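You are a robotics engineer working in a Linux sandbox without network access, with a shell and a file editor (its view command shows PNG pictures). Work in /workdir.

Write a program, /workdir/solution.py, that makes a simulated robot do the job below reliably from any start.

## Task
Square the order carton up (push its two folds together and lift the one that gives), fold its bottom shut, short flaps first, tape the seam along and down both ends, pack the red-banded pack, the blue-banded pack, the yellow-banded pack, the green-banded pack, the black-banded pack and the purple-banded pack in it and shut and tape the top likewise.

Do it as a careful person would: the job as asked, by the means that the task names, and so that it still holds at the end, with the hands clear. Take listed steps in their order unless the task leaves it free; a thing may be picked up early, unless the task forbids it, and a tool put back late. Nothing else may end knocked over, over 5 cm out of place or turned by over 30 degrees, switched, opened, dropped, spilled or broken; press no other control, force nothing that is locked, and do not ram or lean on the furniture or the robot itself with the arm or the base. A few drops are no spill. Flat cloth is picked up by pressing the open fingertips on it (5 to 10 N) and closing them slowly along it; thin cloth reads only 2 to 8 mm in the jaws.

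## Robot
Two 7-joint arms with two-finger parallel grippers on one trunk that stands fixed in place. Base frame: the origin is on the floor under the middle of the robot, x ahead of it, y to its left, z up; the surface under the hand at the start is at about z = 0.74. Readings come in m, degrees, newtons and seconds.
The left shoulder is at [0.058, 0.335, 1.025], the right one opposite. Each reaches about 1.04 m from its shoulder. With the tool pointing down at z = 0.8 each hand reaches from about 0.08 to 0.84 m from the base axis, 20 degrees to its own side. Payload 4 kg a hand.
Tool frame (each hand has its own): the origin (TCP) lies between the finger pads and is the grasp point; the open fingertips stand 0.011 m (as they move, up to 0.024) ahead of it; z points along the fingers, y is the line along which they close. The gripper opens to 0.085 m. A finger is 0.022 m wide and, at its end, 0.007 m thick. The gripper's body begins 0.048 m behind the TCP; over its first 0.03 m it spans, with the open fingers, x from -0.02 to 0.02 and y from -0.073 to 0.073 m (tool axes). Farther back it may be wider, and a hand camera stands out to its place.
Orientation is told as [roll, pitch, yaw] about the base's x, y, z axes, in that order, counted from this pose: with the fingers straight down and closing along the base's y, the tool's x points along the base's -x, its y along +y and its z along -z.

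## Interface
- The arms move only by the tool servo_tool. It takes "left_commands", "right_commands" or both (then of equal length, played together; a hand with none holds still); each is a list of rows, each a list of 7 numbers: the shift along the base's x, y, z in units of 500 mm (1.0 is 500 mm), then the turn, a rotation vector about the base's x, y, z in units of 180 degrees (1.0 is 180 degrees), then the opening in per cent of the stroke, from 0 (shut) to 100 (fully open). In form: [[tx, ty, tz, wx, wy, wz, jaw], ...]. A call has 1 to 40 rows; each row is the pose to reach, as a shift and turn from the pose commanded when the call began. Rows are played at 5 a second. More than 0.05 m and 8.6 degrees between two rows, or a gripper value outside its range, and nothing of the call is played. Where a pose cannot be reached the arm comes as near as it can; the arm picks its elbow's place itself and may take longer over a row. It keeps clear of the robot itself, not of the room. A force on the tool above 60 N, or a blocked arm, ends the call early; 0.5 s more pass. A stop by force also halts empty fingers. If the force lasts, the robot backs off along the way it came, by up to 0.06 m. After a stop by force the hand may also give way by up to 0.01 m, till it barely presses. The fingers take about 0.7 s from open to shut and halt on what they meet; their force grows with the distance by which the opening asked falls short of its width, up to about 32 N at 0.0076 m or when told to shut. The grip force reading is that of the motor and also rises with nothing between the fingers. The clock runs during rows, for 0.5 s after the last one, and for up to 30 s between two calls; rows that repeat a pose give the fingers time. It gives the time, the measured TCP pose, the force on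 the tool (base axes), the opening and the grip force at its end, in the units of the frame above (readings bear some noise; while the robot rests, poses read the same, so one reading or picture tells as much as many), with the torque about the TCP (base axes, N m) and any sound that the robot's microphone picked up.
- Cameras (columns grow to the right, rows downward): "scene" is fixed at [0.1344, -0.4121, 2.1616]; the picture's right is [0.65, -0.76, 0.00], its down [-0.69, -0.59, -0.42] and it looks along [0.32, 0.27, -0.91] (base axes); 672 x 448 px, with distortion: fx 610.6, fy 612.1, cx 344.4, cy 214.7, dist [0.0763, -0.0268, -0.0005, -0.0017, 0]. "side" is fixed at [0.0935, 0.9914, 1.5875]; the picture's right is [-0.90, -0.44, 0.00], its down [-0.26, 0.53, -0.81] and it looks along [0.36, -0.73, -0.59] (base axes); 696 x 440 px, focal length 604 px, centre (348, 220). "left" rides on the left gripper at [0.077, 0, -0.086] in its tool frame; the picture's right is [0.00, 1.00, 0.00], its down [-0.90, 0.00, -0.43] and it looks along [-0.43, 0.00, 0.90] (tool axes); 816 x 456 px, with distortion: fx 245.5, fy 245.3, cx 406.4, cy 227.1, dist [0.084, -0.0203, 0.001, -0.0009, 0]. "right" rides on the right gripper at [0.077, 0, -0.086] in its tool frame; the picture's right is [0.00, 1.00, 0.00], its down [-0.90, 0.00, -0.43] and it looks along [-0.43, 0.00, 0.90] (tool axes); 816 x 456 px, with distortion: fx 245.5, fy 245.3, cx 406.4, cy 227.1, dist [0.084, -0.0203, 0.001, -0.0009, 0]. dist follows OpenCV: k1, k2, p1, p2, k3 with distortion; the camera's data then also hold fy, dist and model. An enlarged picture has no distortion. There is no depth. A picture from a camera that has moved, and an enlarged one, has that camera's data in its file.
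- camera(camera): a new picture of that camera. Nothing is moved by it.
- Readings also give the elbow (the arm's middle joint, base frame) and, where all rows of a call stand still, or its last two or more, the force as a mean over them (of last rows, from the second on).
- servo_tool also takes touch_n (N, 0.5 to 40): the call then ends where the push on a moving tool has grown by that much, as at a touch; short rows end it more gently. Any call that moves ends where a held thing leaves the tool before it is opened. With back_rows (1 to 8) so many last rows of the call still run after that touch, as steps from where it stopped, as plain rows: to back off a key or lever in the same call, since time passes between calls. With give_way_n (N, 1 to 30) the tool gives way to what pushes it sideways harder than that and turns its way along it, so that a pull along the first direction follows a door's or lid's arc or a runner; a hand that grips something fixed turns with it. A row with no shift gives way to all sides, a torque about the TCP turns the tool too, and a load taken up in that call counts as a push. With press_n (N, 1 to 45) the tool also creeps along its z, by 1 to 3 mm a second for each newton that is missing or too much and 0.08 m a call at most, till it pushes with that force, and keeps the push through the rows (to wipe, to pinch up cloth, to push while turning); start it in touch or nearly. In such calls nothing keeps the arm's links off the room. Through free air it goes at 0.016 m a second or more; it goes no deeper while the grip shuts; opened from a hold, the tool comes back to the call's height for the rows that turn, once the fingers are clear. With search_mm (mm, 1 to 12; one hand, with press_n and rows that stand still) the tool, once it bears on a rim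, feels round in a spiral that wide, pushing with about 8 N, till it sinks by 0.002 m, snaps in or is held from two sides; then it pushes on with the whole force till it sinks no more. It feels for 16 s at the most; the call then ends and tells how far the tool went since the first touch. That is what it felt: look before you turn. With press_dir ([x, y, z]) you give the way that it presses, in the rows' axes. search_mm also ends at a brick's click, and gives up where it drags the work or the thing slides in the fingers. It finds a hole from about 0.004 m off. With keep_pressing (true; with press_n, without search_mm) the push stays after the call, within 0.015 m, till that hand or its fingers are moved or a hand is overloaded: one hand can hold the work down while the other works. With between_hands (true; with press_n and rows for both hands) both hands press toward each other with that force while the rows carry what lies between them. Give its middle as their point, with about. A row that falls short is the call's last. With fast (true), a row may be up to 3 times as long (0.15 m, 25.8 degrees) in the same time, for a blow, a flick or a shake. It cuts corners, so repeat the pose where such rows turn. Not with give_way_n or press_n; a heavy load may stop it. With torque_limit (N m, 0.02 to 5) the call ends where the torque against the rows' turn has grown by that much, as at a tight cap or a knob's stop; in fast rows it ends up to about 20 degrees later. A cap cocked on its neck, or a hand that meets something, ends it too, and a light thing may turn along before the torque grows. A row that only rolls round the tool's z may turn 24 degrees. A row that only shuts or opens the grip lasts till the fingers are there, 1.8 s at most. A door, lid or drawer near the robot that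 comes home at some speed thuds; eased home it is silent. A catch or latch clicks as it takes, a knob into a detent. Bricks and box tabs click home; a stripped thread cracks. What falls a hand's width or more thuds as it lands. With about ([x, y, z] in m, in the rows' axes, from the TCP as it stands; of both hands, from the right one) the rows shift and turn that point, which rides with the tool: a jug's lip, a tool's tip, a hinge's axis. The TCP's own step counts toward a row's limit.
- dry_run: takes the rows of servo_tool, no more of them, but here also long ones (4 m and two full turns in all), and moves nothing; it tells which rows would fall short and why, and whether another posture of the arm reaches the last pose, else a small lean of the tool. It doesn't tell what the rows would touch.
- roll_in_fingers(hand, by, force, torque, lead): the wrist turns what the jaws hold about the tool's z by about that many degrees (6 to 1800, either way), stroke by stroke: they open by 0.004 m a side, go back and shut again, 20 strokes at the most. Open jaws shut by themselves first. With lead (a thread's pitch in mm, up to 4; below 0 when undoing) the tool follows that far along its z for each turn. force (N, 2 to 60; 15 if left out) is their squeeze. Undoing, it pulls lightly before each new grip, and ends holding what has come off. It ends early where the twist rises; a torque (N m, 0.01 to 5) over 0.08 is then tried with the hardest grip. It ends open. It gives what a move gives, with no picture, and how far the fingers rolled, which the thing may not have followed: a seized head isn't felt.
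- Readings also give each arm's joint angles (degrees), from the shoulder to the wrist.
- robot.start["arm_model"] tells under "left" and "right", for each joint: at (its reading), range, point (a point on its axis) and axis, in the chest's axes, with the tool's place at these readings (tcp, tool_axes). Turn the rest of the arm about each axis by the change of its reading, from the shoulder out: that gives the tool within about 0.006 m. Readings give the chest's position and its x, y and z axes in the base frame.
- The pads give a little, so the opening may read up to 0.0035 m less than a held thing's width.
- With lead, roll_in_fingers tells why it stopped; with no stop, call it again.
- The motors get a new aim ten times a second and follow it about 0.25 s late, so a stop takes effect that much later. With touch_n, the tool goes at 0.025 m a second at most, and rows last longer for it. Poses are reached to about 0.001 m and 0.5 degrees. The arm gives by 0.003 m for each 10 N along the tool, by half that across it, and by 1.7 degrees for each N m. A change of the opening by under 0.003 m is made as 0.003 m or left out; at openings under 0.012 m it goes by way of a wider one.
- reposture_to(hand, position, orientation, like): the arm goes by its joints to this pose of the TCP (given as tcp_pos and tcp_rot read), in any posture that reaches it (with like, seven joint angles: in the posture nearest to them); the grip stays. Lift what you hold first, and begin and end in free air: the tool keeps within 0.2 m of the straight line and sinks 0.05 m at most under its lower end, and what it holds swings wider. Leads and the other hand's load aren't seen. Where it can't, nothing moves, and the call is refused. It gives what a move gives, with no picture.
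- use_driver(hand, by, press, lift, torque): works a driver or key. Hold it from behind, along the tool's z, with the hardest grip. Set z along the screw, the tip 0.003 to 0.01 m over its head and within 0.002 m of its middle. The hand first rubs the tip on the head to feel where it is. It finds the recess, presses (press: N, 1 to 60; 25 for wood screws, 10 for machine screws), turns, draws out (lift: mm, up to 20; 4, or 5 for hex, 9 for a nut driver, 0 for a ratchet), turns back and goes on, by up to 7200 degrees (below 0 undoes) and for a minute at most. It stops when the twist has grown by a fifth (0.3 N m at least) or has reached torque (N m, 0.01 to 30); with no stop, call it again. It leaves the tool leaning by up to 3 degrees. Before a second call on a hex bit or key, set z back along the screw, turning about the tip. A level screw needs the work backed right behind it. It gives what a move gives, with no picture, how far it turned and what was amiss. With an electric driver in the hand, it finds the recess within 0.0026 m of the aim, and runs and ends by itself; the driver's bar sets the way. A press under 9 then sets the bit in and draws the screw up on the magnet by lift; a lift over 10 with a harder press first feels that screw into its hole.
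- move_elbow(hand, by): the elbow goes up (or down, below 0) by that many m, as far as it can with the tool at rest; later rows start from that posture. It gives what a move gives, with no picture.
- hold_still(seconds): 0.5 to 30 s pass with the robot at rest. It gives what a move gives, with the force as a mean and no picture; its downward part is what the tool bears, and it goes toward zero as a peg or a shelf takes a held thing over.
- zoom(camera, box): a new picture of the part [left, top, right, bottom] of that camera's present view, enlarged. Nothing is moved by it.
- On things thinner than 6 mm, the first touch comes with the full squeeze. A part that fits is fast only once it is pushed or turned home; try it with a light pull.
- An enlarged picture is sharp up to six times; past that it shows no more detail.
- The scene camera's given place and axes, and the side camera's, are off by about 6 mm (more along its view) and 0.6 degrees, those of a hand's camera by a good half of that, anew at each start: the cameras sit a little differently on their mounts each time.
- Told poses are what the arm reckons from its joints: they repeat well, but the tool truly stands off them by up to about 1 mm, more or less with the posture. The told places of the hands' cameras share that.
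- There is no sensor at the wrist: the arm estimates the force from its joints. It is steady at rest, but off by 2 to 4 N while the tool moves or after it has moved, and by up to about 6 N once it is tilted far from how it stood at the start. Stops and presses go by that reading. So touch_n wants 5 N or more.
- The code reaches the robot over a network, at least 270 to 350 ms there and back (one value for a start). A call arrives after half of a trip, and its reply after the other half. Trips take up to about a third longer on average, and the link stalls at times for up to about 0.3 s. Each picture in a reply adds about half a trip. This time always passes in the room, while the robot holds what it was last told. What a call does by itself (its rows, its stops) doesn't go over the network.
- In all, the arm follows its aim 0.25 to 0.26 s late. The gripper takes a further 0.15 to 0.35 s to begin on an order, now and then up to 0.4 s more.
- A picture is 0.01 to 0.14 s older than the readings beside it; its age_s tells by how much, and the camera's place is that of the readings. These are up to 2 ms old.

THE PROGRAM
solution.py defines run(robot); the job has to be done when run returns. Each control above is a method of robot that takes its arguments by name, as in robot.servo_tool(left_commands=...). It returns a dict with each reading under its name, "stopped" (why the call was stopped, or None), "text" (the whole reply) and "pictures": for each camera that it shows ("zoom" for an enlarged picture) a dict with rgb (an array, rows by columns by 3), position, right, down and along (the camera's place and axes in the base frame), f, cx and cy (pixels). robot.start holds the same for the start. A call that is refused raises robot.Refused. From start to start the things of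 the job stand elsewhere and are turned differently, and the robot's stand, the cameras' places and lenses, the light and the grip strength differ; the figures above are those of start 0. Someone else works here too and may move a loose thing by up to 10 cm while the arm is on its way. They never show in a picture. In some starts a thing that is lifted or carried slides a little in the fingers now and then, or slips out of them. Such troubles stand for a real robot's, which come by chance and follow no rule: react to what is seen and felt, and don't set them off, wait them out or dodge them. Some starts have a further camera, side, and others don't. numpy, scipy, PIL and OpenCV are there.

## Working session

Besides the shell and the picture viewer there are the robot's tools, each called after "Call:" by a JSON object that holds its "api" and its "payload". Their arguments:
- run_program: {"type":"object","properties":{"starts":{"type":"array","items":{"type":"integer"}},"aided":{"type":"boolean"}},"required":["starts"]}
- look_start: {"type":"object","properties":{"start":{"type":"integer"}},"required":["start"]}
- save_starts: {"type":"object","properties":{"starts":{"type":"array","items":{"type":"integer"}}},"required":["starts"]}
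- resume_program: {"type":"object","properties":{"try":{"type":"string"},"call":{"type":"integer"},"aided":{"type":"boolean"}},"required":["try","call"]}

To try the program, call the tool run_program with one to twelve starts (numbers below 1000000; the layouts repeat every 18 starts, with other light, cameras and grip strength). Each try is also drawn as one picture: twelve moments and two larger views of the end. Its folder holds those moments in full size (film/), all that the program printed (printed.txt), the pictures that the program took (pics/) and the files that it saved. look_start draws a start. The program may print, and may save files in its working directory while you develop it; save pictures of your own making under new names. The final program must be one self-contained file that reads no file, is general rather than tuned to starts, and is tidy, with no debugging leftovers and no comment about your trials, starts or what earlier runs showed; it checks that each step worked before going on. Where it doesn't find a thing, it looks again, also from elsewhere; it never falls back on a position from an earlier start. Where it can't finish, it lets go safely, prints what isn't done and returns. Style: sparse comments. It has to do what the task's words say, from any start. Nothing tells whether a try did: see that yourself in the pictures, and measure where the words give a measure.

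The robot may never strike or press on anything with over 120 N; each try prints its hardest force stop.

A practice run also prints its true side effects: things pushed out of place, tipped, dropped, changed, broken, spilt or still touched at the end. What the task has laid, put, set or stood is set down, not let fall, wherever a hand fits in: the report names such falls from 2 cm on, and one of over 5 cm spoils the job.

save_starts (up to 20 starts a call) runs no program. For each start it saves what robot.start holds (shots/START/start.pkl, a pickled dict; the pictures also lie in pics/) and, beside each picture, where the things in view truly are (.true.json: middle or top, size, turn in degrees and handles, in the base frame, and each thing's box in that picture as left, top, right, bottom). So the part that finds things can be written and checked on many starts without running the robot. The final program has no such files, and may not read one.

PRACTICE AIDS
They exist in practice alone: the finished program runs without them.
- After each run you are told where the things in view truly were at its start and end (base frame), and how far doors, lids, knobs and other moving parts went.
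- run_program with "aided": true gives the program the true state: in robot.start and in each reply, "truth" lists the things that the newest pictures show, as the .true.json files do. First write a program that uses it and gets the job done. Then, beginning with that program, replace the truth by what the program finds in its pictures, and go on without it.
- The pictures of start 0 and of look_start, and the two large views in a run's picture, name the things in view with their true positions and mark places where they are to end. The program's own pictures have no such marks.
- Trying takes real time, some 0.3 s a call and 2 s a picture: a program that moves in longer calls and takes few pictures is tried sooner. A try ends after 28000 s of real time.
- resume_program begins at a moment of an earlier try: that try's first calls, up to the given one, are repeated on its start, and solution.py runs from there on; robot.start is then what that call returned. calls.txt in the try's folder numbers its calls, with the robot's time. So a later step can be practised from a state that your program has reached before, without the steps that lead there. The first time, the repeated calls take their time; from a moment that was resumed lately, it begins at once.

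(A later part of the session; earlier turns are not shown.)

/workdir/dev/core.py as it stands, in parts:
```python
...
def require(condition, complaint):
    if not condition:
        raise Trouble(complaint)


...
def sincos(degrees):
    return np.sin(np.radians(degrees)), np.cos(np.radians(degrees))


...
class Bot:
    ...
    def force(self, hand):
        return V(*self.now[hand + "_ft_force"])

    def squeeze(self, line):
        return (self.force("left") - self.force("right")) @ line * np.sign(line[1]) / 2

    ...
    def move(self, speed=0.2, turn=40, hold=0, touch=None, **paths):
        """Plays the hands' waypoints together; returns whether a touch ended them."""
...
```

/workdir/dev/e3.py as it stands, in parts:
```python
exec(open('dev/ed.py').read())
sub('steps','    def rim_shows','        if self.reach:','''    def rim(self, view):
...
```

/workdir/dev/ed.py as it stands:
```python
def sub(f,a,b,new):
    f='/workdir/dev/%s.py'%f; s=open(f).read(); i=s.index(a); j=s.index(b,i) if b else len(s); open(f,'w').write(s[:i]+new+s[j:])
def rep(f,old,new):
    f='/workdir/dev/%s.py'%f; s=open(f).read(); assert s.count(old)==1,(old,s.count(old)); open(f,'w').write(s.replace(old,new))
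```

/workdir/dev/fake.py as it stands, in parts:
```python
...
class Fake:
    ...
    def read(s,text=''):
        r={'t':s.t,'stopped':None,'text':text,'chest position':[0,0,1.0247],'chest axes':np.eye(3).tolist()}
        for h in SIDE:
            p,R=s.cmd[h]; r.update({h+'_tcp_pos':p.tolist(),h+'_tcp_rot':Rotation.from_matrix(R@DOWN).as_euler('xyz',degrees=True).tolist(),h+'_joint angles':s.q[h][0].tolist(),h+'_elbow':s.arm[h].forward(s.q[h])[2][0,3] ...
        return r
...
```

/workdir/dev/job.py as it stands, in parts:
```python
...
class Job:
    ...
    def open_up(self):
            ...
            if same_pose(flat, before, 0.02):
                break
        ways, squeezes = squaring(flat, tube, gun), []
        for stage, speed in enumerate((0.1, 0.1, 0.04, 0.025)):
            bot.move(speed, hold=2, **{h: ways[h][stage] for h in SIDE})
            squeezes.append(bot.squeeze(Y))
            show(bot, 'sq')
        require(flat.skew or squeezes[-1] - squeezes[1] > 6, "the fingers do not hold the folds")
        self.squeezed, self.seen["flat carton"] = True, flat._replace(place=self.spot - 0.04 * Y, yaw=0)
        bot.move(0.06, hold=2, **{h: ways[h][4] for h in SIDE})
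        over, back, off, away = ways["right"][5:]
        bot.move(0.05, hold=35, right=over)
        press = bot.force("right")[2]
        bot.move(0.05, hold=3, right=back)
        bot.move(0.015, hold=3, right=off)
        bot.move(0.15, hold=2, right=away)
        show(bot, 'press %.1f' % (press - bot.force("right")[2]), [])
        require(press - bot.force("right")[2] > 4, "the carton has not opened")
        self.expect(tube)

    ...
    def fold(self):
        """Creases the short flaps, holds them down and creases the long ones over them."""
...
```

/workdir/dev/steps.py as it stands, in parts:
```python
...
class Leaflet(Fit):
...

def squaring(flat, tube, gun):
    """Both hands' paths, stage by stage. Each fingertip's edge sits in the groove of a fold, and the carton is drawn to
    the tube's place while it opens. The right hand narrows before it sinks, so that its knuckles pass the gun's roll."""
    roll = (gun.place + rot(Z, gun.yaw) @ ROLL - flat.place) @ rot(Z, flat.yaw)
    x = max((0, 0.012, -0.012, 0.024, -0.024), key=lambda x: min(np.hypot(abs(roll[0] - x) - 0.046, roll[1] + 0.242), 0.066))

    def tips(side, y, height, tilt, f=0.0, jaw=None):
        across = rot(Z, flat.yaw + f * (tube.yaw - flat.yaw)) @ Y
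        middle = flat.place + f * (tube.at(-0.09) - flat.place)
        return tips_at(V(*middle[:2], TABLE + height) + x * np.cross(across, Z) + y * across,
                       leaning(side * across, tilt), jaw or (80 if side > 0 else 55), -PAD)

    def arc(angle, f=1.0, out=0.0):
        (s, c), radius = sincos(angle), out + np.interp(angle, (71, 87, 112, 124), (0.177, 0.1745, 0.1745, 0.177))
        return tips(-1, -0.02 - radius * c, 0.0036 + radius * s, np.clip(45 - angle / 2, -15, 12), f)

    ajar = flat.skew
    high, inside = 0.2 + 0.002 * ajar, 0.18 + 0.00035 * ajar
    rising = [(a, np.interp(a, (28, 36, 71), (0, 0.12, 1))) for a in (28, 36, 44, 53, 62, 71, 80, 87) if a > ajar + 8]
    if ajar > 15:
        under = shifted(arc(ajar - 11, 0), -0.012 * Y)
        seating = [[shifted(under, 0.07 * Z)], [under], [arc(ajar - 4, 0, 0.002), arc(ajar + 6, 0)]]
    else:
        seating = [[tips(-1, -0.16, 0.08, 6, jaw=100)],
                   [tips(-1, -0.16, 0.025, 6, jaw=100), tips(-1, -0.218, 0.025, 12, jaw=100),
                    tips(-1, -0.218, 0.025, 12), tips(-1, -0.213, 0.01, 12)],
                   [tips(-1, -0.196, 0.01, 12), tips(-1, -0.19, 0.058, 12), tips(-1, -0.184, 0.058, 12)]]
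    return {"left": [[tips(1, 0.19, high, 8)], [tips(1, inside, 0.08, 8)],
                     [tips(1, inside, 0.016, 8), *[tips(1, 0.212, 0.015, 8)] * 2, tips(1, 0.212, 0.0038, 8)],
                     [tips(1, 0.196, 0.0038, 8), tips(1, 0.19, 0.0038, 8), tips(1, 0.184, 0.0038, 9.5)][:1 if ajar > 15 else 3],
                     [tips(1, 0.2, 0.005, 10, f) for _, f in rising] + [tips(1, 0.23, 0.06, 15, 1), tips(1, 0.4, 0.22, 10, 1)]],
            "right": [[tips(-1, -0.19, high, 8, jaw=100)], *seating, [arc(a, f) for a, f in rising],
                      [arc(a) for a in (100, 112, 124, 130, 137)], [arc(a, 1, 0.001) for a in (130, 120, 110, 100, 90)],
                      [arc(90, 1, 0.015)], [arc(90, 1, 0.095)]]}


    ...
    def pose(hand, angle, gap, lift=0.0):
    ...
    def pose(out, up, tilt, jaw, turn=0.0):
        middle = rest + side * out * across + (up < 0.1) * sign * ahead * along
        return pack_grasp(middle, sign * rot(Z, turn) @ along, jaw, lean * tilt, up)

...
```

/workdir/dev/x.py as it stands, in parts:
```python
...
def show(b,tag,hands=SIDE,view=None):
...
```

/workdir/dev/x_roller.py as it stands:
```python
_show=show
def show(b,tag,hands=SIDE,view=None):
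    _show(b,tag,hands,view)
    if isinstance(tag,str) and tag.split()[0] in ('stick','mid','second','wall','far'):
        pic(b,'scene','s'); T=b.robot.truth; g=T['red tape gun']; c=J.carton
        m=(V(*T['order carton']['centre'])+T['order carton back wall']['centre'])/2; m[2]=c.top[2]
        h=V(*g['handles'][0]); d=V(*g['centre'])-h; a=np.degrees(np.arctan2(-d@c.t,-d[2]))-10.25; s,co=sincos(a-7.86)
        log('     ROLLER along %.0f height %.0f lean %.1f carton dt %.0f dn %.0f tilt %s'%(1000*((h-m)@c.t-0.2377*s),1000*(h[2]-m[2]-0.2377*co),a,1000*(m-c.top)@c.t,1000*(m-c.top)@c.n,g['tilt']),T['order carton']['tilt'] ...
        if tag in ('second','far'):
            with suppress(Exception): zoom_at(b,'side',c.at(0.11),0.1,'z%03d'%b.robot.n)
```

Call:
{"api": "resume_program", "payload": {"try": "086_start240", "call": 52, "aided": true}}

```text
start 240: the program ran to its end; ended at 237 s after 42 calls; force stops 0; side effects: order carton right is still touched; order carton left is still touched; picture: runs/087_start240/film.png
truly, at the start (base frame, m): order carton middle [0.535, 0.097, 0.742], turned -85.0 degrees; red-banded pack middle [0.404, 0.358, 0.765], turned 6.0 degrees; order carton inside top [0.473, 0.091, 0.833], turned -85.0 degrees; blue-banded pack middle [0.492, 0.326, 0.765], turned 0.0 degrees; yellow-banded pack middle [0.575, 0.322, 0.765], turned 2.0 degrees; green-banded pack middle [0.707, 0.309, 0.765], turned -2.0 degrees; black-banded pack middle [0.472, -0.497, 0.765], turned 95.0 degrees; purple-banded pack middle [0.758, -0.469, 0.765], turned 72.0 degrees; order carton back bottom flap middle [0.438, -0.093, 0.752], turned to 0.0 degrees (shut 90.0, open 0.0); order carton back wall middle [0.552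, -0.082, 0.752], turned to 178.0 degrees (shut 90.0, open 0.0); order carton left bottom flap middle [0.423, 0.107, 0.749], turned to 0.0 degrees (shut 90.0, open 0.0); order carton left wall middle [0.533, 0.117, 0.749], turned to 2.0 degrees (shut 90.0, open 0.0); order carton front bottom flap middle [0.421, 0.086, 0.742], turned to 0.0 degrees (shut 90.0, open 0.0); order carton back top flap middle [0.665, -0.072, 0.752], turned to 0.0 degrees (shut 90.0, open 0.0); order carton left top flap middle [0.642, 0.127, 0.749], turned to 0.0 degrees (shut 90.0, open 0.0); red tape gun middle [0.588, -0.32, 0.769], turned -2.0 degrees
truly, at the end (base frame, m): order carton middle [0.571, -0.001, 0.742], turned -90.0 degrees; red-banded pack middle [0.404, 0.358, 0.765], turned 6.0 degrees; order carton inside top [0.509, 0.0, 0.834], turned -90.0 degrees; blue-banded pack middle [0.492, 0.326, 0.765], turned 0.0 degrees; yellow-banded pack middle [0.575, 0.332, 0.765], turned 1.0 degrees; green-banded pack middle [0.707, 0.309, 0.765], turned -2.0 degrees; black-banded pack middle [0.472, -0.497, 0.765], turned 95.0 degrees; purple-banded pack middle [0.758, -0.469, 0.765], turned 72.0 degrees; order carton left wall middle [0.572, 0.104, 0.834], turned to 85.3 degrees (shut 90.0, open 0.0); order carton right wall middle [0.57, -0.12, 0.834], turned to 85.3 degrees (shut 90.0, open 0.0); order carton left bottom flap middle [0.462, 0.104, 0.834], turned to 0.0 degrees (shut 90.0, open 0.0); order carton back wall middle [0.571, -0.015, 0.925], turned to 94.7 degrees (shut 90.0, open 0.0); order carton right bottom flap middle [0.46, -0.119, 0.833], turned to -0.0 degrees (shut 90.0, open 0.0); order carton left top flap middle [0.682, 0.103, 0.834], turned to 0.0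 degrees (shut 90.0, open 0.0); order carton back bottom flap middle [0.457, -0.014, 0.925], turned to 0.0 degrees (shut 90.0, open 0.0); order carton right top flap middle [0.68, -0.121, 0.833], turned to -0.0 degrees (shut 90.0, open 0.0)
truly, parts that move: order carton back bottom flap turns from 90 (shut) to 0 (open) degrees: 0 at the start, 0 to 0 on the way, 0 at the end; order carton back wall turns from 90 (shut) to 0 (open) degrees: 178 at the start, 94.6 to 178 on the way, 94.7 at the end; order carton left bottom flap turns from 90 (shut) to 0 (open) degrees: 0 at the start, 0 to 0 on the way, 0 at the end; order carton left wall turns from 90 (shut) to 0 (open) degrees: 2 at the start, 2 to 85.4 on the way, 85.3 at the end; order carton front bottom flap turns from 90 (shut) to 0 (open) degrees: 0 at the start, 0 to 0.1 on the way, 0.1 at the end; order carton back top flap turns from 90 (shut) to 0 (open) degrees: 0 at the start, 0 to 0 on the way, -0 at the end; order carton left top flap turns from 90 (shut) to 0 (open) degrees: 0 at the start, 0 to 0 on the way, 0 at the end; order carton right wall turns from 90 (shut) to 0 (open) degrees: 29.9 at the start, 29.9 to 85.4 on the way, 85.3 at the end
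```

```bash
cd /workdir && ./lg 087_start240 | cut -c1-140
```

```text
--- 087_start240
[ 0.5615 -0.1844 0.866 ] [ 0.5498 -0.1851 0.8663]
 moved #43 order ca [0.571, 0.001, 0.742] -90.0 0
80 y1 a84.3 dz 0.6 [-0.4 -7. -0.3] [0.9 6.1 1.1]
out 0.0 y1 a84.2 dz 0.4 [-0.5 -6.1 -0.5] [0.9 6.3 1.1]
 press y1 a84.6 dz 0.6 [ 0.1 -5.8 0.1] [0.9 6.1 1.1]
out 1.0 y1 a84.2 dz -0.2 [ 0.3 -4.7 -0.2] [0.8 6.3 1.2]
 press y1 a84.9 dz 0.2 [ 0. -5.4 -0.3] [0.9 6.1 1.2]
out 2.0 y1 a83.7 dz -0.2 [ 0.2 -4.1 -1. ] [0.9 5.8 1.1]
 press y0 a84.9 dz 0.5 [ 0.6 -4.6 0.1] [0.9 6. 1.2]
out 3.0 y0 a83.6 dz 0.1 [ 0.9 -5.8 -0.8] [1. 5.8 1.1]
 press y0 a84.8 dz 0.7 [ 0.2 -5.4 0.4] [1. 5.9 1. ]
out 4.0 y0 a83.3 dz 0.1 [ 0.6 -4.8 -1. ] [1. 5.6 1.1]
 press y0 a85.0 dz 0.4 [-1.2 -5.3 0.4] [0.9 6. 1. ]
out 5.0 y0 a83.2 dz -0.1 [ 0.5 -4.1 -1. ] [1. 5.7 1. ]
 press y0 a85.2 dz 0.5 [ 0.1 -5.2 0.5] [0.8 6.1 1.1]
out 6.0 y0 a83.0 dz 0.2 [ 0.3 -4.8 -0.8] [0.9 5.8 0.9]
 press y0 a85.2 dz 0.6 [ 1.1 -5.8 0.2] [0.9 5.9 1. ]
out 7.0 y0 a82.7 dz 0.5 [ 0.1 -3.6 -0.6] [0.9 5.7 0.9]
 press y-1 a85.4 dz 0.2 [ 0.4 -4.7 0.4] [0.9 5.9 1. ]
out 8.0 y-1 a82.5 dz 0.5 [-0.6 -4.8 0.2] [1. 5.5 1. ]
 press y-1 a85.3 dz 0.3 [-0.2 -4.5 0.7] [0.9 5.7 1. ]
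out 9.0 y-1 a82.1 dz 0.1 [-0.1 -3.8 -0.5] [1.1 5.1 0.9]
 press y-1 a85.3 dz 0.5 [ 0.7 -4.2 0.8] [1.1 5.5 1. ]
```

```bash
cd /workdir
python3 - <<'E'
exec(open('dev/ed.py').read())
sub('steps',"def squaring(","    roll = (gun.place",'''def squaring(flat, tube, gun, sunk=0.0):
    """Both hands' paths, stage by stage. Each fingertip's edge sits in the groove of a fold, and the carton is drawn to
    the tube's place while it opens. The right hand narrows before it goes down, so that its knuckles pass the gun's roll.
    Where it has missed the groove, it has sunk until its knuckles bear on the fold."""
''')
sub('steps',"    def arc(angle, f=1.0, out","    ajar = flat.skew",'''    def arc(angle, f=1.0, out=0.0):
        (s, c), radius = sincos(angle), out - sunk + np.interp(angle, (71, 87, 112, 124), (0.177, 0.175, 0.175, 0.177))
        tilt = np.clip(90 - angle, -20, 12) if sunk else np.clip(45 - angle / 2, -15, 12)
        return tips(-1, -0.02 - radius * c, 0.0036 + radius * s, tilt, f)

''')
rep('steps',"for _, f in rising] + [tips(1, 0.23","for _, f in rising], [tips(1, 0.23")
rep('steps',"[arc(90, 1, 0.015)], [arc(90, 1, 0.095)]]}","[arc(83) if sunk else arc(90, 1, 0.015)], [arc(86, 1, sunk + 0.095)]]}")
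rep('job','''        over, back, off, away = ways["right"][5:]
''','''        for sunk in np.arange(0.005, 0.08, 0.005):
            show(bot, 'ledge %.1f' % (1000 * (bot.pose("right")[0] - bot.aim["right"][0])[2]))
            if (bot.pose("right")[0] - bot.aim["right"][0])[2] > 0.0025:
                break
            ways = squaring(flat, tube, gun, sunk)
            bot.move(0.03, hold=1, right=ways["right"][4][-1])
        bot.move(0.06, left=ways["left"][5])
        show(bot, 'left off')
        over, back, off, away = ways["right"][5:]
''')
E
cp dev/x_roller.py dev/x.py; cat >> dev/x.py <<'E'
_exp=exp
def exp(j,first):
    j.squeezed=True; j.attempt=lambda step: step() or True; _exp(j,first)
E
./mk2 086_start240 1 2
```

```text
== 1 square the carton #42 t138
```

Call:
{"api": "resume_program", "payload": {"try": "086_start240", "call": 42, "aided": true}}

```text
start 240: the program crashed; ended at 138 s after 0 calls; force stops 0; side effects: none; picture: runs/088_start240/film.png
truly, at the start (base frame, m): order carton middle [0.535, 0.097, 0.742], turned -85.0 degrees; red-banded pack middle [0.404, 0.358, 0.765], turned 6.0 degrees; order carton inside top [0.473, 0.091, 0.833], turned -85.0 degrees; blue-banded pack middle [0.492, 0.326, 0.765], turned 0.0 degrees; yellow-banded pack middle [0.575, 0.322, 0.765], turned 2.0 degrees; green-banded pack middle [0.707, 0.309, 0.765], turned -2.0 degrees; black-banded pack middle [0.472, -0.497, 0.765], turned 95.0 degrees; purple-banded pack middle [0.758, -0.469, 0.765], turned 72.0 degrees; order carton back bottom flap middle [0.438, -0.093, 0.752], turned to 0.0 degrees (shut 90.0, open 0.0); order carton back wall middle [0.552, -0.082, 0.752], turned to 178.0 degrees (shut 90.0, open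 0.0); order carton left bottom flap middle [0.423, 0.107, 0.749], turned to 0.0 degrees (shut 90.0, open 0.0); order carton left wall middle [0.533, 0.117, 0.749], turned to 2.0 degrees (shut 90.0, open 0.0); order carton front bottom flap middle [0.421, 0.086, 0.742], turned to 0.0 degrees (shut 90.0, open 0.0); order carton back top flap middle [0.665, -0.072, 0.752], turned to 0.0 degrees (shut 90.0, open 0.0); order carton left top flap middle [0.642, 0.127, 0.749], turned to 0.0 degrees (shut 90.0, open 0.0); red tape gun middle [0.588, -0.32, 0.769], turned -2.0 degrees
truly, at the end (base frame, m): order carton middle [0.578, 0.082, 0.742], turned -91.0 degrees; red-banded pack middle [0.404, 0.358, 0.765], turned 6.0 degrees; order carton inside top [0.516, 0.083, 0.833], turned -91.0 degrees; blue-banded pack middle [0.492, 0.326, 0.765], turned 0.0 degrees; yellow-banded pack middle [0.575, 0.332, 0.765], turned 1.0 degrees; green-banded pack middle [0.707, 0.309, 0.765], turned -2.0 degrees; black-banded pack middle [0.472, -0.497, 0.765], turned 95.0 degrees; purple-banded pack middle [0.758, -0.469, 0.765], turned 72.0 degrees; red tape gun middle [0.588, -0.32, 0.769], turned -2.0 degrees; order carton back bottom flap middle [0.463, -0.072, 0.835], turned to -0.0 degrees (shut 90.0, open 0.0); order carton left bottom flap middle [0.469, 0.116, 0.79], turned to 0.0 degrees (shut 90.0, open 0.0); order carton right bottom flap middle [0.467, -0.105, 0.787], turned to -0.0 degrees (shut 90.0, open 0.0); order carton back wall middle [0.577, -0.074, 0.835], turned to 150.1 degrees (shut 90.0, open 0.0); order carton left wall middle [0.579, 0.115, 0.79], turned to 29.9 degrees (shut 90.0, open 0.0); order carton right wall middle [0.576, -0.107, 0.787],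 turned to 29.9 degrees (shut 90.0, open 0.0); order carton front bottom flap middle [0.464, 0.083, 0.742], turned to 0.1 degrees (shut 90.0, open 0.0)
truly, parts that move: order carton back bottom flap turns from 90 (shut) to 0 (open) degrees: 0 at the start, 0 to 0 on the way, -0 at the end; order carton back wall turns from 90 (shut) to 0 (open) degrees: 178 at the start, 150.1 to 178 on the way, 150.1 at the end; order carton left bottom flap turns from 90 (shut) to 0 (open) degrees: 0 at the start, 0 to 0 on the way, 0 at the end; order carton left wall turns from 90 (shut) to 0 (open) degrees: 2 at the start, 2 to 29.9 on the way, 29.9 at the end; order carton front bottom flap turns from 90 (shut) to 0 (open) degrees: 0 at the start, 0 to 0.1 on the way, 0.1 at the end; order carton back top flap turns from 90 (shut) to 0 (open) degrees: 0 at the start, 0 to 0 on the way, -0 at the end; order carton left top flap turns from 90 (shut) to 0 (open) degrees: 0 at the start, 0 to 0 on the way, 0 at the end; order carton right wall turns from 90 (shut) to 0 (open) degrees: 29.9 at the start, 29.9 to 29.9 on the way, 29.9 at the end
Traceback (most recent call last):
  File "solution.py", line 1879, in exp
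    if i: dump(j,i)
          ~~~~^^^^^
  File "solution.py", line 1862, in dump
    open('state%d.txt'%i,'w').write(base64.b64encode(pickle.dumps((i,j.bot.robot.n,j.bot.wall,j.bot.robot.start['arm_model'],d),2)).decode())
                                                     ~~~~~~~~~~~~^^^^^^^^^^^^^^^^^^^^^^^^^^^^^^^^^^^^^^^^^^^^^^^^^^^^^^^^^^^^^^^^^
AttributeError: Can't get local object 'exp.<locals>.<lambda>'

During handling of the above exception, another exception occurred:

Traceback (most recent call last):
  File "solution.py", line 1890, in run
    exp(j,restore(j) if STATE else 0)
    ~~~^^^^^^^^^^^^^^^^^^^^^^^^^^^^^^
  File "solution.py", line 1903, in exp
    j.squeezed=True; j.attempt=lambda step: step() or True; _exp(j,first)
                                                            ~~~~^^^^^^^^^
  File "solution.py", line 1884, in exp
    finally: _print(marks[-1],'troubles',sum(l.startswith('TROUBLE') for l in LOG))
                    ~~~~~^^^^
IndexError: list index out of range
```

```bash
cd /workdir && sed -i 's/j.attempt=lambda step: step() or True/Job.attempt=once/' dev/x.py; cat >> dev/x.py <<'E'
def once(j,step):
    try: step(); return True
    except Trouble as e: show(j.bot,e)
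E
./mk2 086_start240 1 2
```

```text
== 1 square the carton #42 t138
```

Call:
{"api": "resume_program", "payload": {"try": "086_start240", "call": 42, "aided": true}}

```text
start 240: the program ran to its end; ended at 218 s after 20 calls; force stops 0; side effects: none; picture: runs/089_start240/film.png
truly, at the start (base frame, m): order carton middle [0.535, 0.097, 0.742], turned -85.0 degrees; red-banded pack middle [0.404, 0.358, 0.765], turned 6.0 degrees; order carton inside top [0.473, 0.091, 0.833], turned -85.0 degrees; blue-banded pack middle [0.492, 0.326, 0.765], turned 0.0 degrees; yellow-banded pack middle [0.575, 0.322, 0.765], turned 2.0 degrees; green-banded pack middle [0.707, 0.309, 0.765], turned -2.0 degrees; black-banded pack middle [0.472, -0.497, 0.765], turned 95.0 degrees; purple-banded pack middle [0.758, -0.469, 0.765], turned 72.0 degrees; order carton back bottom flap middle [0.438, -0.093, 0.752], turned to 0.0 degrees (shut 90.0, open 0.0); order carton back wall middle [0.552, -0.082, 0.752], turned to 178.0 degrees (shut 90.0, open 0.0); order carton left bottom flap middle [0.423, 0.107, 0.749], turned to 0.0 degrees (shut 90.0, open 0.0); order carton left wall middle [0.533, 0.117, 0.749], turned to 2.0 degrees (shut 90.0, open 0.0); order carton front bottom flap middle [0.421, 0.086, 0.742], turned to 0.0 degrees (shut 90.0, open 0.0); order carton back top flap middle [0.665, -0.072, 0.752], turned to 0.0 degrees (shut 90.0, open 0.0); order carton left top flap middle [0.642, 0.127, 0.749], turned to 0.0 degrees (shut 90.0, open 0.0); red tape gun middle [0.588, -0.32, 0.769], turned -2.0 degrees
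truly, at the end (base frame, m): order carton middle [0.581, 0.279, 0.742], turned -90.0 degrees; red-banded pack middle [0.384, 0.429, 0.766], turned 15.0 degrees; order carton inside top [0.519, 0.279, 0.833], turned -90.0 degrees; blue-banded pack middle [0.492, 0.455, 0.766], turned -16.0 degrees; yellow-banded pack middle [0.579, 0.455, 0.765], turned -18.0 degrees; green-banded pack middle [0.725, 0.455, 0.765], turned -17.0 degrees; black-banded pack middle [0.472, -0.497, 0.765], turned 95.0 degrees; purple-banded pack middle [0.758, -0.469, 0.765], turned 72.0 degrees; order carton left wall middle [0.581, 0.32, 0.802], turned to 39.0 degrees (shut 90.0, open 0.0); order carton left bottom flap middle [0.472, 0.32, 0.802], turned to 0.1 degrees (shut 90.0, open 0.0); order carton left top flap middle [0.691, 0.32, 0.802], turned to 0.0 degrees (shut 90.0, open 0.0); order carton back wall middle [0.581, 0.139, 0.859], turned to 141.0 degrees (shut 90.0, open 0.0); order carton back bottom flap middle [0.468, 0.139, 0.859], turned to 0.0 degrees (shut 90.0, open 0.0); order carton front bottom flap middle [0.468, 0.279, 0.742], turned to 0.0 degrees (shut 90.0, open 0.0); order carton back top flap middle [0.695, 0.139, 0.859], turned to 0.0 degrees (shut 90.0, open 0.0); order carton front top flap middle [0.695, 0.279, 0.742], turned to 0.1 degrees (shut 90.0, open 0.0)
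truly, parts that move: order carton back bottom flap turns from 90 (shut) to 0 (open) degrees: 0 at the start, 0 to 0 on the way, 0 at the end; order carton back wall turns from 90 (shut) to 0 (open) degrees: 178 at the start, 77.9 to 178 on the way, 141 at the end; order carton left bottom flap turns from 90 (shut) to 0 (open) degrees: 0 at the start, 0 to 0.1 on the way, 0.1 at the end; order carton left wall turns from 90 (shut) to 0 (open) degrees: 2 at the start, 2 to 102.1 on the way, 39 at the end; order carton front bottom flap turns from 90 (shut) to 0 (open) degrees: 0 at the start, 0 to 0.1 on the way, 0 at the end; order carton back top flap turns from 90 (shut) to 0 (open) degrees: 0 at the start, 0 to 0 on the way, 0 at the end; order carton left top flap turns from 90 (shut) to 0 (open) degrees: 0 at the start, 0 to 0 on the way, 0 at the end; order carton right bottom flap turns from 90 (shut) to 0 (open) degrees: -0 at the start, -0 to -0 on the way, -0 at the end
GAVE UP square the carton
1@42 troubles 1
```

```bash
cd /workdir && ./lg 089_start240 | grep -v " see " | cut -c1-140 | head -42
```

```text
--- 089_start240
== 1 square the carton #42 t138
sq #49 | l [ 565 197 1015] F[ 1.4 0.5 -0.8] w68 | r [ 562 -208 1009] F[ 0.1 0.3 -0.8] w85
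sq #50 | l [565 197 835] F[ 1. -0.1 0.2] w68 | r [ 561 -220 890] F[-0.2 -0.2 -0.4] w47
sq #51 | l [566 219 759] F[1.1 1. 0.3] w68 | r [ 562 -221 821] F[1.2 0.3 0. ] w47
sq #52 | l [565 203 759] F[ 0.3 0.2 -0.7] w68 | r [ 562 -184 867] F[-0.4 -1.2 -0.7] w47
 moved #53 order ca [0.583, -0.028, 0.744] -90.0 1
ledge 1.5 #53 | l [569 143 758] F[ 0.4 6.4 -0.5] w68 | r [ 570 -120 941] F[ 0.9 -7.1 -0.4] w48
ledge 1.3 #54 | l [569 142 758] F[-0.2 7.4 -1.1] w68 | r [ 570 -120 936] F[ 0.8 -6.5 0.5] w48
ledge 4.4 #55 | l [569 143 758] F[ 0.7 8.5 -0.9] w68 | r [ 570 -119 934] F[ 0.1 -6.7 6.8] w48
 moved #56 order ca [0.582, 0.078, 0.742] -90.0 0
left off #56 | l [569 338 976] F[ 0.3 -0.5 0.4] w68 | r [ 568 -115 929] F[-0.8 -1.3 -1.1] w47
 moved #57 order ca [0.581, 0.279, 0.742] -90.0 0
 moved #57 red-band [0.384, 0.429, 0.766] 15.0 90
 moved #57 blue-ban [0.492, 0.455, 0.766] -16.0 90
 moved #57 yellow-b [0.579, 0.455, 0.765] -18.0 90
 moved #57 green-ba [0.725, 0.455, 0.765] -17.0 90
press 1.4 #61
TROUBLE the carton has not opened square:1330 open_up:1372 require:36
at #62 | l [568 339 975] F[1.1 0.4 0.4] w68 | r [ 568 -126 1035] F[ 0.9 -0.4 -0.8] w47
GAVE UP
```

```bash
cd /workdir && python3 - <<'E'
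exec(open('dev/ed.py').read())
sub('job',"        for sunk in np.arange(0.005","        over, back, off, away",'''        for sunk in np.arange(0.025, 0.08 * self.squeezed, 0.004):
            ways = squaring(flat, tube, gun, sunk)
            bot.move(0.03, hold=1, right=ways["right"][4][-1])
            show(bot, 'ledge %.1f' % (1000 * bot.give("right")))
            if bot.give("right") > 0.007:
                break
        self.squeezed = True
        bot.move(0.06, left=ways["left"][5])
        show(bot, 'left off %.1f' % (1000 * bot.give("right")))
''')
rep('job','''self.squeezed, self.seen["flat carton"] = True, flat._replace''','''again, self.squeezed = self.squeezed, True
        self.seen["flat carton"] = flat._replace''')
rep('job','''0.08 * self.squeezed, 0.004):''','''0.08, 0.004) if again else ():''')
rep('job','''        self.squeezed = True
        bot.move(0.06, left=ways["left"][5])
        show(bot, 'left off %.1f' % (1000 * bot.give("right")))
''','''        bot.move(0.06, left=ways["left"][5])
        show(bot, 'left off %.1f' % (1000 * bot.give("right")))
        require(not again or bot.give("right") > 0.002, "the fold has slipped from under the hand")
''')
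rep('core','''    def squeeze(self, line):''','''    def give(self, hand):
        """How far the hand is held up above its aim."""
        return self.pose(hand)[0][2] - self.aim[hand][0][2]

    def squeeze(self, line):''')
E
./mk2 086_start240 1 2
```

```text
== 1 square the carton #42 t138
```

Call:
{"api": "resume_program", "payload": {"try": "086_start240", "call": 42, "aided": true}}

```text
start 240: the program ran to its end; ended at 201 s after 18 calls; force stops 0; side effects: order carton right is still touched; picture: runs/090_start240/film.png
truly, at the start (base frame, m): order carton middle [0.535, 0.097, 0.742], turned -85.0 degrees; red-banded pack middle [0.404, 0.358, 0.765], turned 6.0 degrees; order carton inside top [0.473, 0.091, 0.833], turned -85.0 degrees; blue-banded pack middle [0.492, 0.326, 0.765], turned 0.0 degrees; yellow-banded pack middle [0.575, 0.322, 0.765], turned 2.0 degrees; green-banded pack middle [0.707, 0.309, 0.765], turned -2.0 degrees; black-banded pack middle [0.472, -0.497, 0.765], turned 95.0 degrees; purple-banded pack middle [0.758, -0.469, 0.765], turned 72.0 degrees; order carton back bottom flap middle [0.438, -0.093, 0.752], turned to 0.0 degrees (shut 90.0, open 0.0); order carton back wall middle [0.552, -0.082, 0.752], turned to 178.0 degrees (shut 90.0, open 0.0); order carton left bottom flap middle [0.423, 0.107, 0.749], turned to 0.0 degrees (shut 90.0, open 0.0); order carton left wall middle [0.533, 0.117, 0.749], turned to 2.0 degrees (shut 90.0, open 0.0); order carton front bottom flap middle [0.421, 0.086, 0.742], turned to 0.0 degrees (shut 90.0, open 0.0); order carton back top flap middle [0.665, -0.072, 0.752], turned to 0.0 degrees (shut 90.0, open 0.0); order carton left top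 flap middle [0.642, 0.127, 0.749], turned to 0.0 degrees (shut 90.0, open 0.0); red tape gun middle [0.588, -0.32, 0.769], turned -2.0 degrees
truly, at the end (base frame, m): order carton middle [0.581, 0.049, 0.742], turned -90.0 degrees; red-banded pack middle [0.404, 0.358, 0.765], turned 6.0 degrees; order carton inside top [0.519, 0.048, 0.833], turned -90.0 degrees; blue-banded pack middle [0.492, 0.326, 0.765], turned 0.0 degrees; yellow-banded pack middle [0.575, 0.332, 0.765], turned 1.0 degrees; green-banded pack middle [0.707, 0.309, 0.765], turned -2.0 degrees; black-banded pack middle [0.472, -0.497, 0.765], turned 95.0 degrees; purple-banded pack middle [0.758, -0.469, 0.765], turned 72.0 degrees; order carton right wall middle [0.582, -0.082, 0.831], turned to 78.2 degrees (shut 90.0, open 0.0); order carton right bottom flap middle [0.472, -0.082, 0.831], turned to -0.0 degrees (shut 90.0, open 0.0); order carton back wall middle [0.581, 0.012, 0.922], turned to 101.8 degrees (shut 90.0, open 0.0); order carton right top flap middle [0.692, -0.081, 0.831], turned to -0.0 degrees (shut 90.0, open 0.0); order carton back bottom flap middle [0.468, 0.012, 0.922], turned to 0.0 degrees (shut 90.0, open 0.0); order carton back top flap middle [0.695, 0.012, 0.922], turned to 0.0 degrees (shut 90.0, open 0.0); order carton front bottom flap middle [0.467, 0.048, 0.742], turned to 0.1 degrees (shut 90.0, open 0.0); order carton left wall middle [0.581, 0.142, 0.832], turned to 78.2 degrees (shut 90.0, open 0.0)
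truly, parts that move: order carton back bottom flap turns from 90 (shut) to 0 (open) degrees: 0 at the start, 0 to 0 on the way, 0 at the end; order carton back wall turns from 90 (shut) to 0 (open) degrees: 178 at the start, 76.4 to 178 on the way, 101.8 at the end; order carton left bottom flap turns from 90 (shut) to 0 (open) degrees: 0 at the start, 0 to 0 on the way, 0 at the end; order carton left wall turns from 90 (shut) to 0 (open) degrees: 2 at the start, 2 to 103.6 on the way, 78.2 at the end; order carton front bottom flap turns from 90 (shut) to 0 (open) degrees: 0 at the start, 0 to 0.1 on the way, 0.1 at the end; order carton back top flap turns from 90 (shut) to 0 (open) degrees: 0 at the start, 0 to 0 on the way, 0 at the end; order carton left top flap turns from 90 (shut) to 0 (open) degrees: 0 at the start, 0 to 0 on the way, 0 at the end; order carton right bottom flap turns from 90 (shut) to 0 (open) degrees: -0 at the start, -0 to -0 on the way, -0 at the end
GAVE UP square the carton
1@42 troubles 1
```

```bash
cd /workdir && ./lg 090_start240 | grep -v " see .*flat" | cut -c1-140 | tail -n +7
```

```text
 moved #53 order ca [0.583, -0.028, 0.744] -90.0 1
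ledge 5.3 #54 | l [557 144 759] F[ 0.1 8.9 -1.3] w68 | r [ 558 -120 920] F[ 0.9 -8.6 8.3] w48
ledge 5.9 #55 | l [557 145 759] F[-0.1 8.8 -2.3] w68 | r [ 559 -120 916] F[-1.1 -8.2 8.1] w48
ledge 5.7 #56 | l [558 145 759] F[-0.4 9.3 -2.8] w68 | r [ 558 -120 912] F[-0.7 -9.4 9.1] w48
ledge 6.6 #57 | l [558 145 759] F[-0.3 9.6 -2.9] w68 | r [ 559 -120 909] F[ 0.6 -10.2 9.5] w48
ledge 7.0 #58 | l [558 146 759] F[-1. 9.8 -2.8] w68 | r [ 559 -120 905] F[ -0.7 -10.9 10.5] w47
 moved #59 order ca [0.581, 0.049, 0.742] -90.0 0
left off 0.6 #59 | l [556 339 975] F[0.5 0.2 0.4] w68 | r [ 556 -114 899] F[-0.8 -1. 1.1] w45
TROUBLE the fold has slipped from under the hand square:1334 open_up:1370 require:36
at #60 | l [556 339 975] F[0.5 0.2 0.4] w68 | r [ 556 -114 899] F[-0.8 -1. 1.1] w45
GAVE UP
```

```bash
cd /workdir && python3 - <<'E'
exec(open('dev/ed.py').read())
rep('job','np.arange(0.025, 0.08, 0.004)','np.arange(0.04, 0.1, 0.005)')
rep('job','if bot.give("right") > 0.007:','if bot.force("right") @ (Y + Z) > 6:')
E
./mk2 086_start240 1 2
```

```text
== 1 square the carton #42 t138
```

Call:
{"api": "resume_program", "payload": {"try": "086_start240", "call": 42, "aided": true}}

```text
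start 240: the program ran to its end; ended at 213 s after 26 calls; force stops 0; side effects: order carton right is still touched; picture: runs/091_start240/film.png
truly, at the start (base frame, m): order carton middle [0.535, 0.097, 0.742], turned -85.0 degrees; red-banded pack middle [0.404, 0.358, 0.765], turned 6.0 degrees; order carton inside top [0.473, 0.091, 0.833], turned -85.0 degrees; blue-banded pack middle [0.492, 0.326, 0.765], turned 0.0 degrees; yellow-banded pack middle [0.575, 0.322, 0.765], turned 2.0 degrees; green-banded pack middle [0.707, 0.309, 0.765], turned -2.0 degrees; black-banded pack middle [0.472, -0.497, 0.765], turned 95.0 degrees; purple-banded pack middle [0.758, -0.469, 0.765], turned 72.0 degrees; order carton back bottom flap middle [0.438, -0.093, 0.752], turned to 0.0 degrees (shut 90.0, open 0.0); order carton back wall middle [0.552, -0.082, 0.752], turned to 178.0 degrees (shut 90.0, open 0.0); order carton left bottom flap middle [0.423, 0.107, 0.749], turned to 0.0 degrees (shut 90.0, open 0.0); order carton left wall middle [0.533, 0.117, 0.749], turned to 2.0 degrees (shut 90.0, open 0.0); order carton front bottom flap middle [0.421, 0.086, 0.742], turned to 0.0 degrees (shut 90.0, open 0.0); order carton back top flap middle [0.665, -0.072, 0.752], turned to 0.0 degrees (shut 90.0, open 0.0); order carton left top flap middle [0.642, 0.127, 0.749], turned to 0.0 degrees (shut 90.0, open 0.0); red tape gun middle [0.588, -0.32, 0.769], turned -2.0 degrees
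truly, at the end (base frame, m): order carton middle [0.581, 0.049, 0.742], turned -89.0 degrees; red-banded pack middle [0.404, 0.358, 0.765], turned 6.0 degrees; order carton inside top [0.519, 0.048, 0.833], turned -89.0 degrees; blue-banded pack middle [0.492, 0.326, 0.765], turned 0.0 degrees; yellow-banded pack middle [0.575, 0.332, 0.765], turned 1.0 degrees; green-banded pack middle [0.707, 0.309, 0.765], turned -2.0 degrees; black-banded pack middle [0.472, -0.497, 0.765], turned 95.0 degrees; purple-banded pack middle [0.758, -0.469, 0.765], turned 72.0 degrees; order carton right wall middle [0.582, -0.078, 0.832], turned to 80.0 degrees (shut 90.0, open 0.0); order carton right top flap middle [0.692, -0.077, 0.832], turned to -0.0 degrees (shut 90.0, open 0.0); order carton right bottom flap middle [0.472, -0.079, 0.832], turned to -0.0 degrees (shut 90.0, open 0.0); order carton back wall middle [0.581, 0.018, 0.923], turned to 100.0 degrees (shut 90.0, open 0.0); order carton back top flap middle [0.695, 0.019, 0.923], turned to 0.0 degrees (shut 90.0, open 0.0); order carton back bottom flap middle [0.467, 0.017, 0.923], turned to 0.0 degrees (shut 90.0, open 0.0); order carton front top flap middle [0.695, 0.05, 0.742], turned to 0.1 degrees (shut 90.0, open 0.0); red tape gun middle [0.588, -0.32, 0.769], turned -2.0 degrees
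truly, parts that move: order carton back bottom flap turns from 90 (shut) to 0 (open) degrees: 0 at the start, 0 to 0 on the way, 0 at the end; order carton back wall turns from 90 (shut) to 0 (open) degrees: 178 at the start, 74.4 to 178 on the way, 100 at the end; order carton left bottom flap turns from 90 (shut) to 0 (open) degrees: 0 at the start, 0 to 0 on the way, -0 at the end; order carton left wall turns from 90 (shut) to 0 (open) degrees: 2 at the start, 2 to 105.6 on the way, 82.6 at the end; order carton front bottom flap turns from 90 (shut) to 0 (open) degrees: 0 at the start, 0 to 0.1 on the way, 0.1 at the end; order carton back top flap turns from 90 (shut) to 0 (open) degrees: 0 at the start, 0 to 0 on the way, 0 at the end; order carton left top flap turns from 90 (shut) to 0 (open) degrees: 0 at the start, 0 to 0 on the way, -0 at the end; order carton right bottom flap turns from 90 (shut) to 0 (open) degrees: -0 at the start, -0 to -0 on the way, -0 at the end
GAVE UP square the carton
1@42 troubles 1
```

```bash
cd /workdir && ./lg 091_start240 | grep -v " see .*flat" | cut -c1-140 | tail -n +7
```

```text
 moved #53 order ca [0.584, -0.027, 0.744] -91.0 1
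ledge 7.9 #54 | l [606 146 759] F[-0.6 11.8 -2.7] w68 | r [ 608 -121 907] F[ 1.4 -10.6 10.2] w46
ledge 8.7 #55 | l [606 147 759] F[-0.6 12.7 -2.8] w68 | r [ 608 -121 903] F[ 0.2 -11.8 10.5] w47
ledge 8.1 #56 | l [606 147 760] F[-1.1 12.8 -2.6] w68 | r [ 608 -121 897] F[ 1. -12.7 11.2] w47
ledge 8.9 #57 | l [606 147 759] F[-0.2 13.1 -3.2] w68 | r [ 609 -121 893] F[ 0.5 -12.6 12.2] w48
ledge 4.5 #58 | l [607 147 759] F[ 0.3 12.3 -2.4] w68 | r [ 608 -122 884] F[ 0.6 -14.3 7.2] w60
ledge 9.8 #59 | l [606 148 760] F[ 0.2 13.6 -2.4] w68 | r [ 608 -122 884] F[ 0.5 -14.4 13.1] w49
ledge 9.5 #60 | l [607 148 760] F[-0.2 14. -2.4] w68 | r [ 609 -123 879] F[ 1. -15.3 13.1] w49
ledge 10.8 #61 | l [607 148 760] F[ 1.3 14.6 -2.3] w68 | r [ 609 -123 875] F[ -0.2 -16.9 15. ] w50
ledge 11.2 #62 | l [607 149 760] F[ 1.3 14.9 -2.2] w68 | r [ 609 -124 870] F[ -0.6 -17. 15.9] w51
ledge 11.2 #63 | l [607 149 760] F[ 1.7 15.2 -1.7] w68 | r [ 609 -124 866] F[ -1.4 -19.4 16.7] w52
ledge 9.9 #64 | l [607 149 760] F[ 1.9 15.4 -1.8] w68 | r [ 609 -125 859] F[ -0.7 -21.1 13.5] w52
ledge 9.3 #65 | l [607 150 760] F[ 2.2 15.5 -2. ] w68 | r [ 609 -126 854] F[ -1.1 -20.7 15.3] w54
 moved #66 order ca [0.581, 0.042, 0.742] -89.0 0
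 #66 servo row 7 (right hand): LEFT
left off -0.2 #67 | l [605 339 974] F[ 3.5 -1. -1.5] w68 | r [ 605 -111 844] F[ 0.5 -0.8 -0.3] w46
TROUBLE the fold has slipped from under the hand square:1334 open_up:1370 require:36
at #68 | l [605 339 974] F[ 3.5 -1. -1.5] w68 | r [ 605 -111 844] F[ 0.5 -0.8 -0.3] w46
GAVE UP
```

```bash
cd /workdir && wc -l dev/core.py dev/see.py dev/steps.py dev/job.py && cat mkf && cat dev/x.py && cat dev/x_roller.py
```

```text
  557 dev/core.py
  344 dev/see.py
  321 dev/steps.py
  531 dev/job.py
 1753 total
#!/bin/bash
cd /workdir; cat dev/core.py dev/see.py dev/steps.py dev/job.py | grep -v '^ *show(' > solution.py; python3 -m py_compile solution.py; python3 -m pyflakes solution.py 2>/dev/null; grep -n "show(" solution.py; wc solution.py
_show=show
def show(b,tag,hands=SIDE,view=None):
    _show(b,tag,hands,view)
    if isinstance(tag,str) and tag.split()[0] in ('stick','mid','second','wall','far'):
        pic(b,'scene','s'); T=b.robot.truth; g=T['red tape gun']; c=J.carton
        m=(V(*T['order carton']['centre'])+T['order carton back wall']['centre'])/2; m[2]=c.top[2]
        h=V(*g['handles'][0]); d=V(*g['centre'])-h; a=np.degrees(np.arctan2(-d@c.t,-d[2]))-10.25; s,co=sincos(a-7.86)
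        log('     ROLLER along %.0f height %.0f lean %.1f carton dt %.0f dn %.0f tilt %s'%(1000*((h-m)@c.t-0.2377*s),1000*(h[2]-m[2]-0.2377*co),a,1000*(m-c.top)@c.t,1000*(m-c.top)@c.n,g['tilt']),T['order carton']['tilt'])
        if tag in ('second','far'):
            with suppress(Exception): zoom_at(b,'side',c.at(0.11),0.1,'z%03d'%b.robot.n)
_exp=exp
def exp(j,first):
    j.squeezed=True; Job.attempt=once; _exp(j,first)
def once(j,step):
    try: step(); return True
    except Trouble as e: show(j.bot,e)
_show=show
def show(b,tag,hands=SIDE,view=None):
    _show(b,tag,hands,view)
    if isinstance(tag,str) and tag.split()[0] in ('stick','mid','second','wall','far'):
        pic(b,'scene','s'); T=b.robot.truth; g=T['red tape gun']; c=J.carton
        m=(V(*T['order carton']['centre'])+T['order carton back wall']['centre'])/2; m[2]=c.top[2]
        h=V(*g['handles'][0]); d=V(*g['centre'])-h; a=np.degrees(np.arctan2(-d@c.t,-d[2]))-10.25; s,co=sincos(a-7.86)
        log('     ROLLER along %.0f height %.0f lean %.1f carton dt %.0f dn %.0f tilt %s'%(1000*((h-m)@c.t-0.2377*s),1000*(h[2]-m[2]-0.2377*co),a,1000*(m-c.top)@c.t,1000*(m-c.top)@c.n,g['tilt']),T['order carton']['tilt'])
        if tag in ('second','far'):
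            with suppress(Exception): zoom_at(b,'side',c.at(0.11),0.1,'z%03d'%b.robot.n)
```

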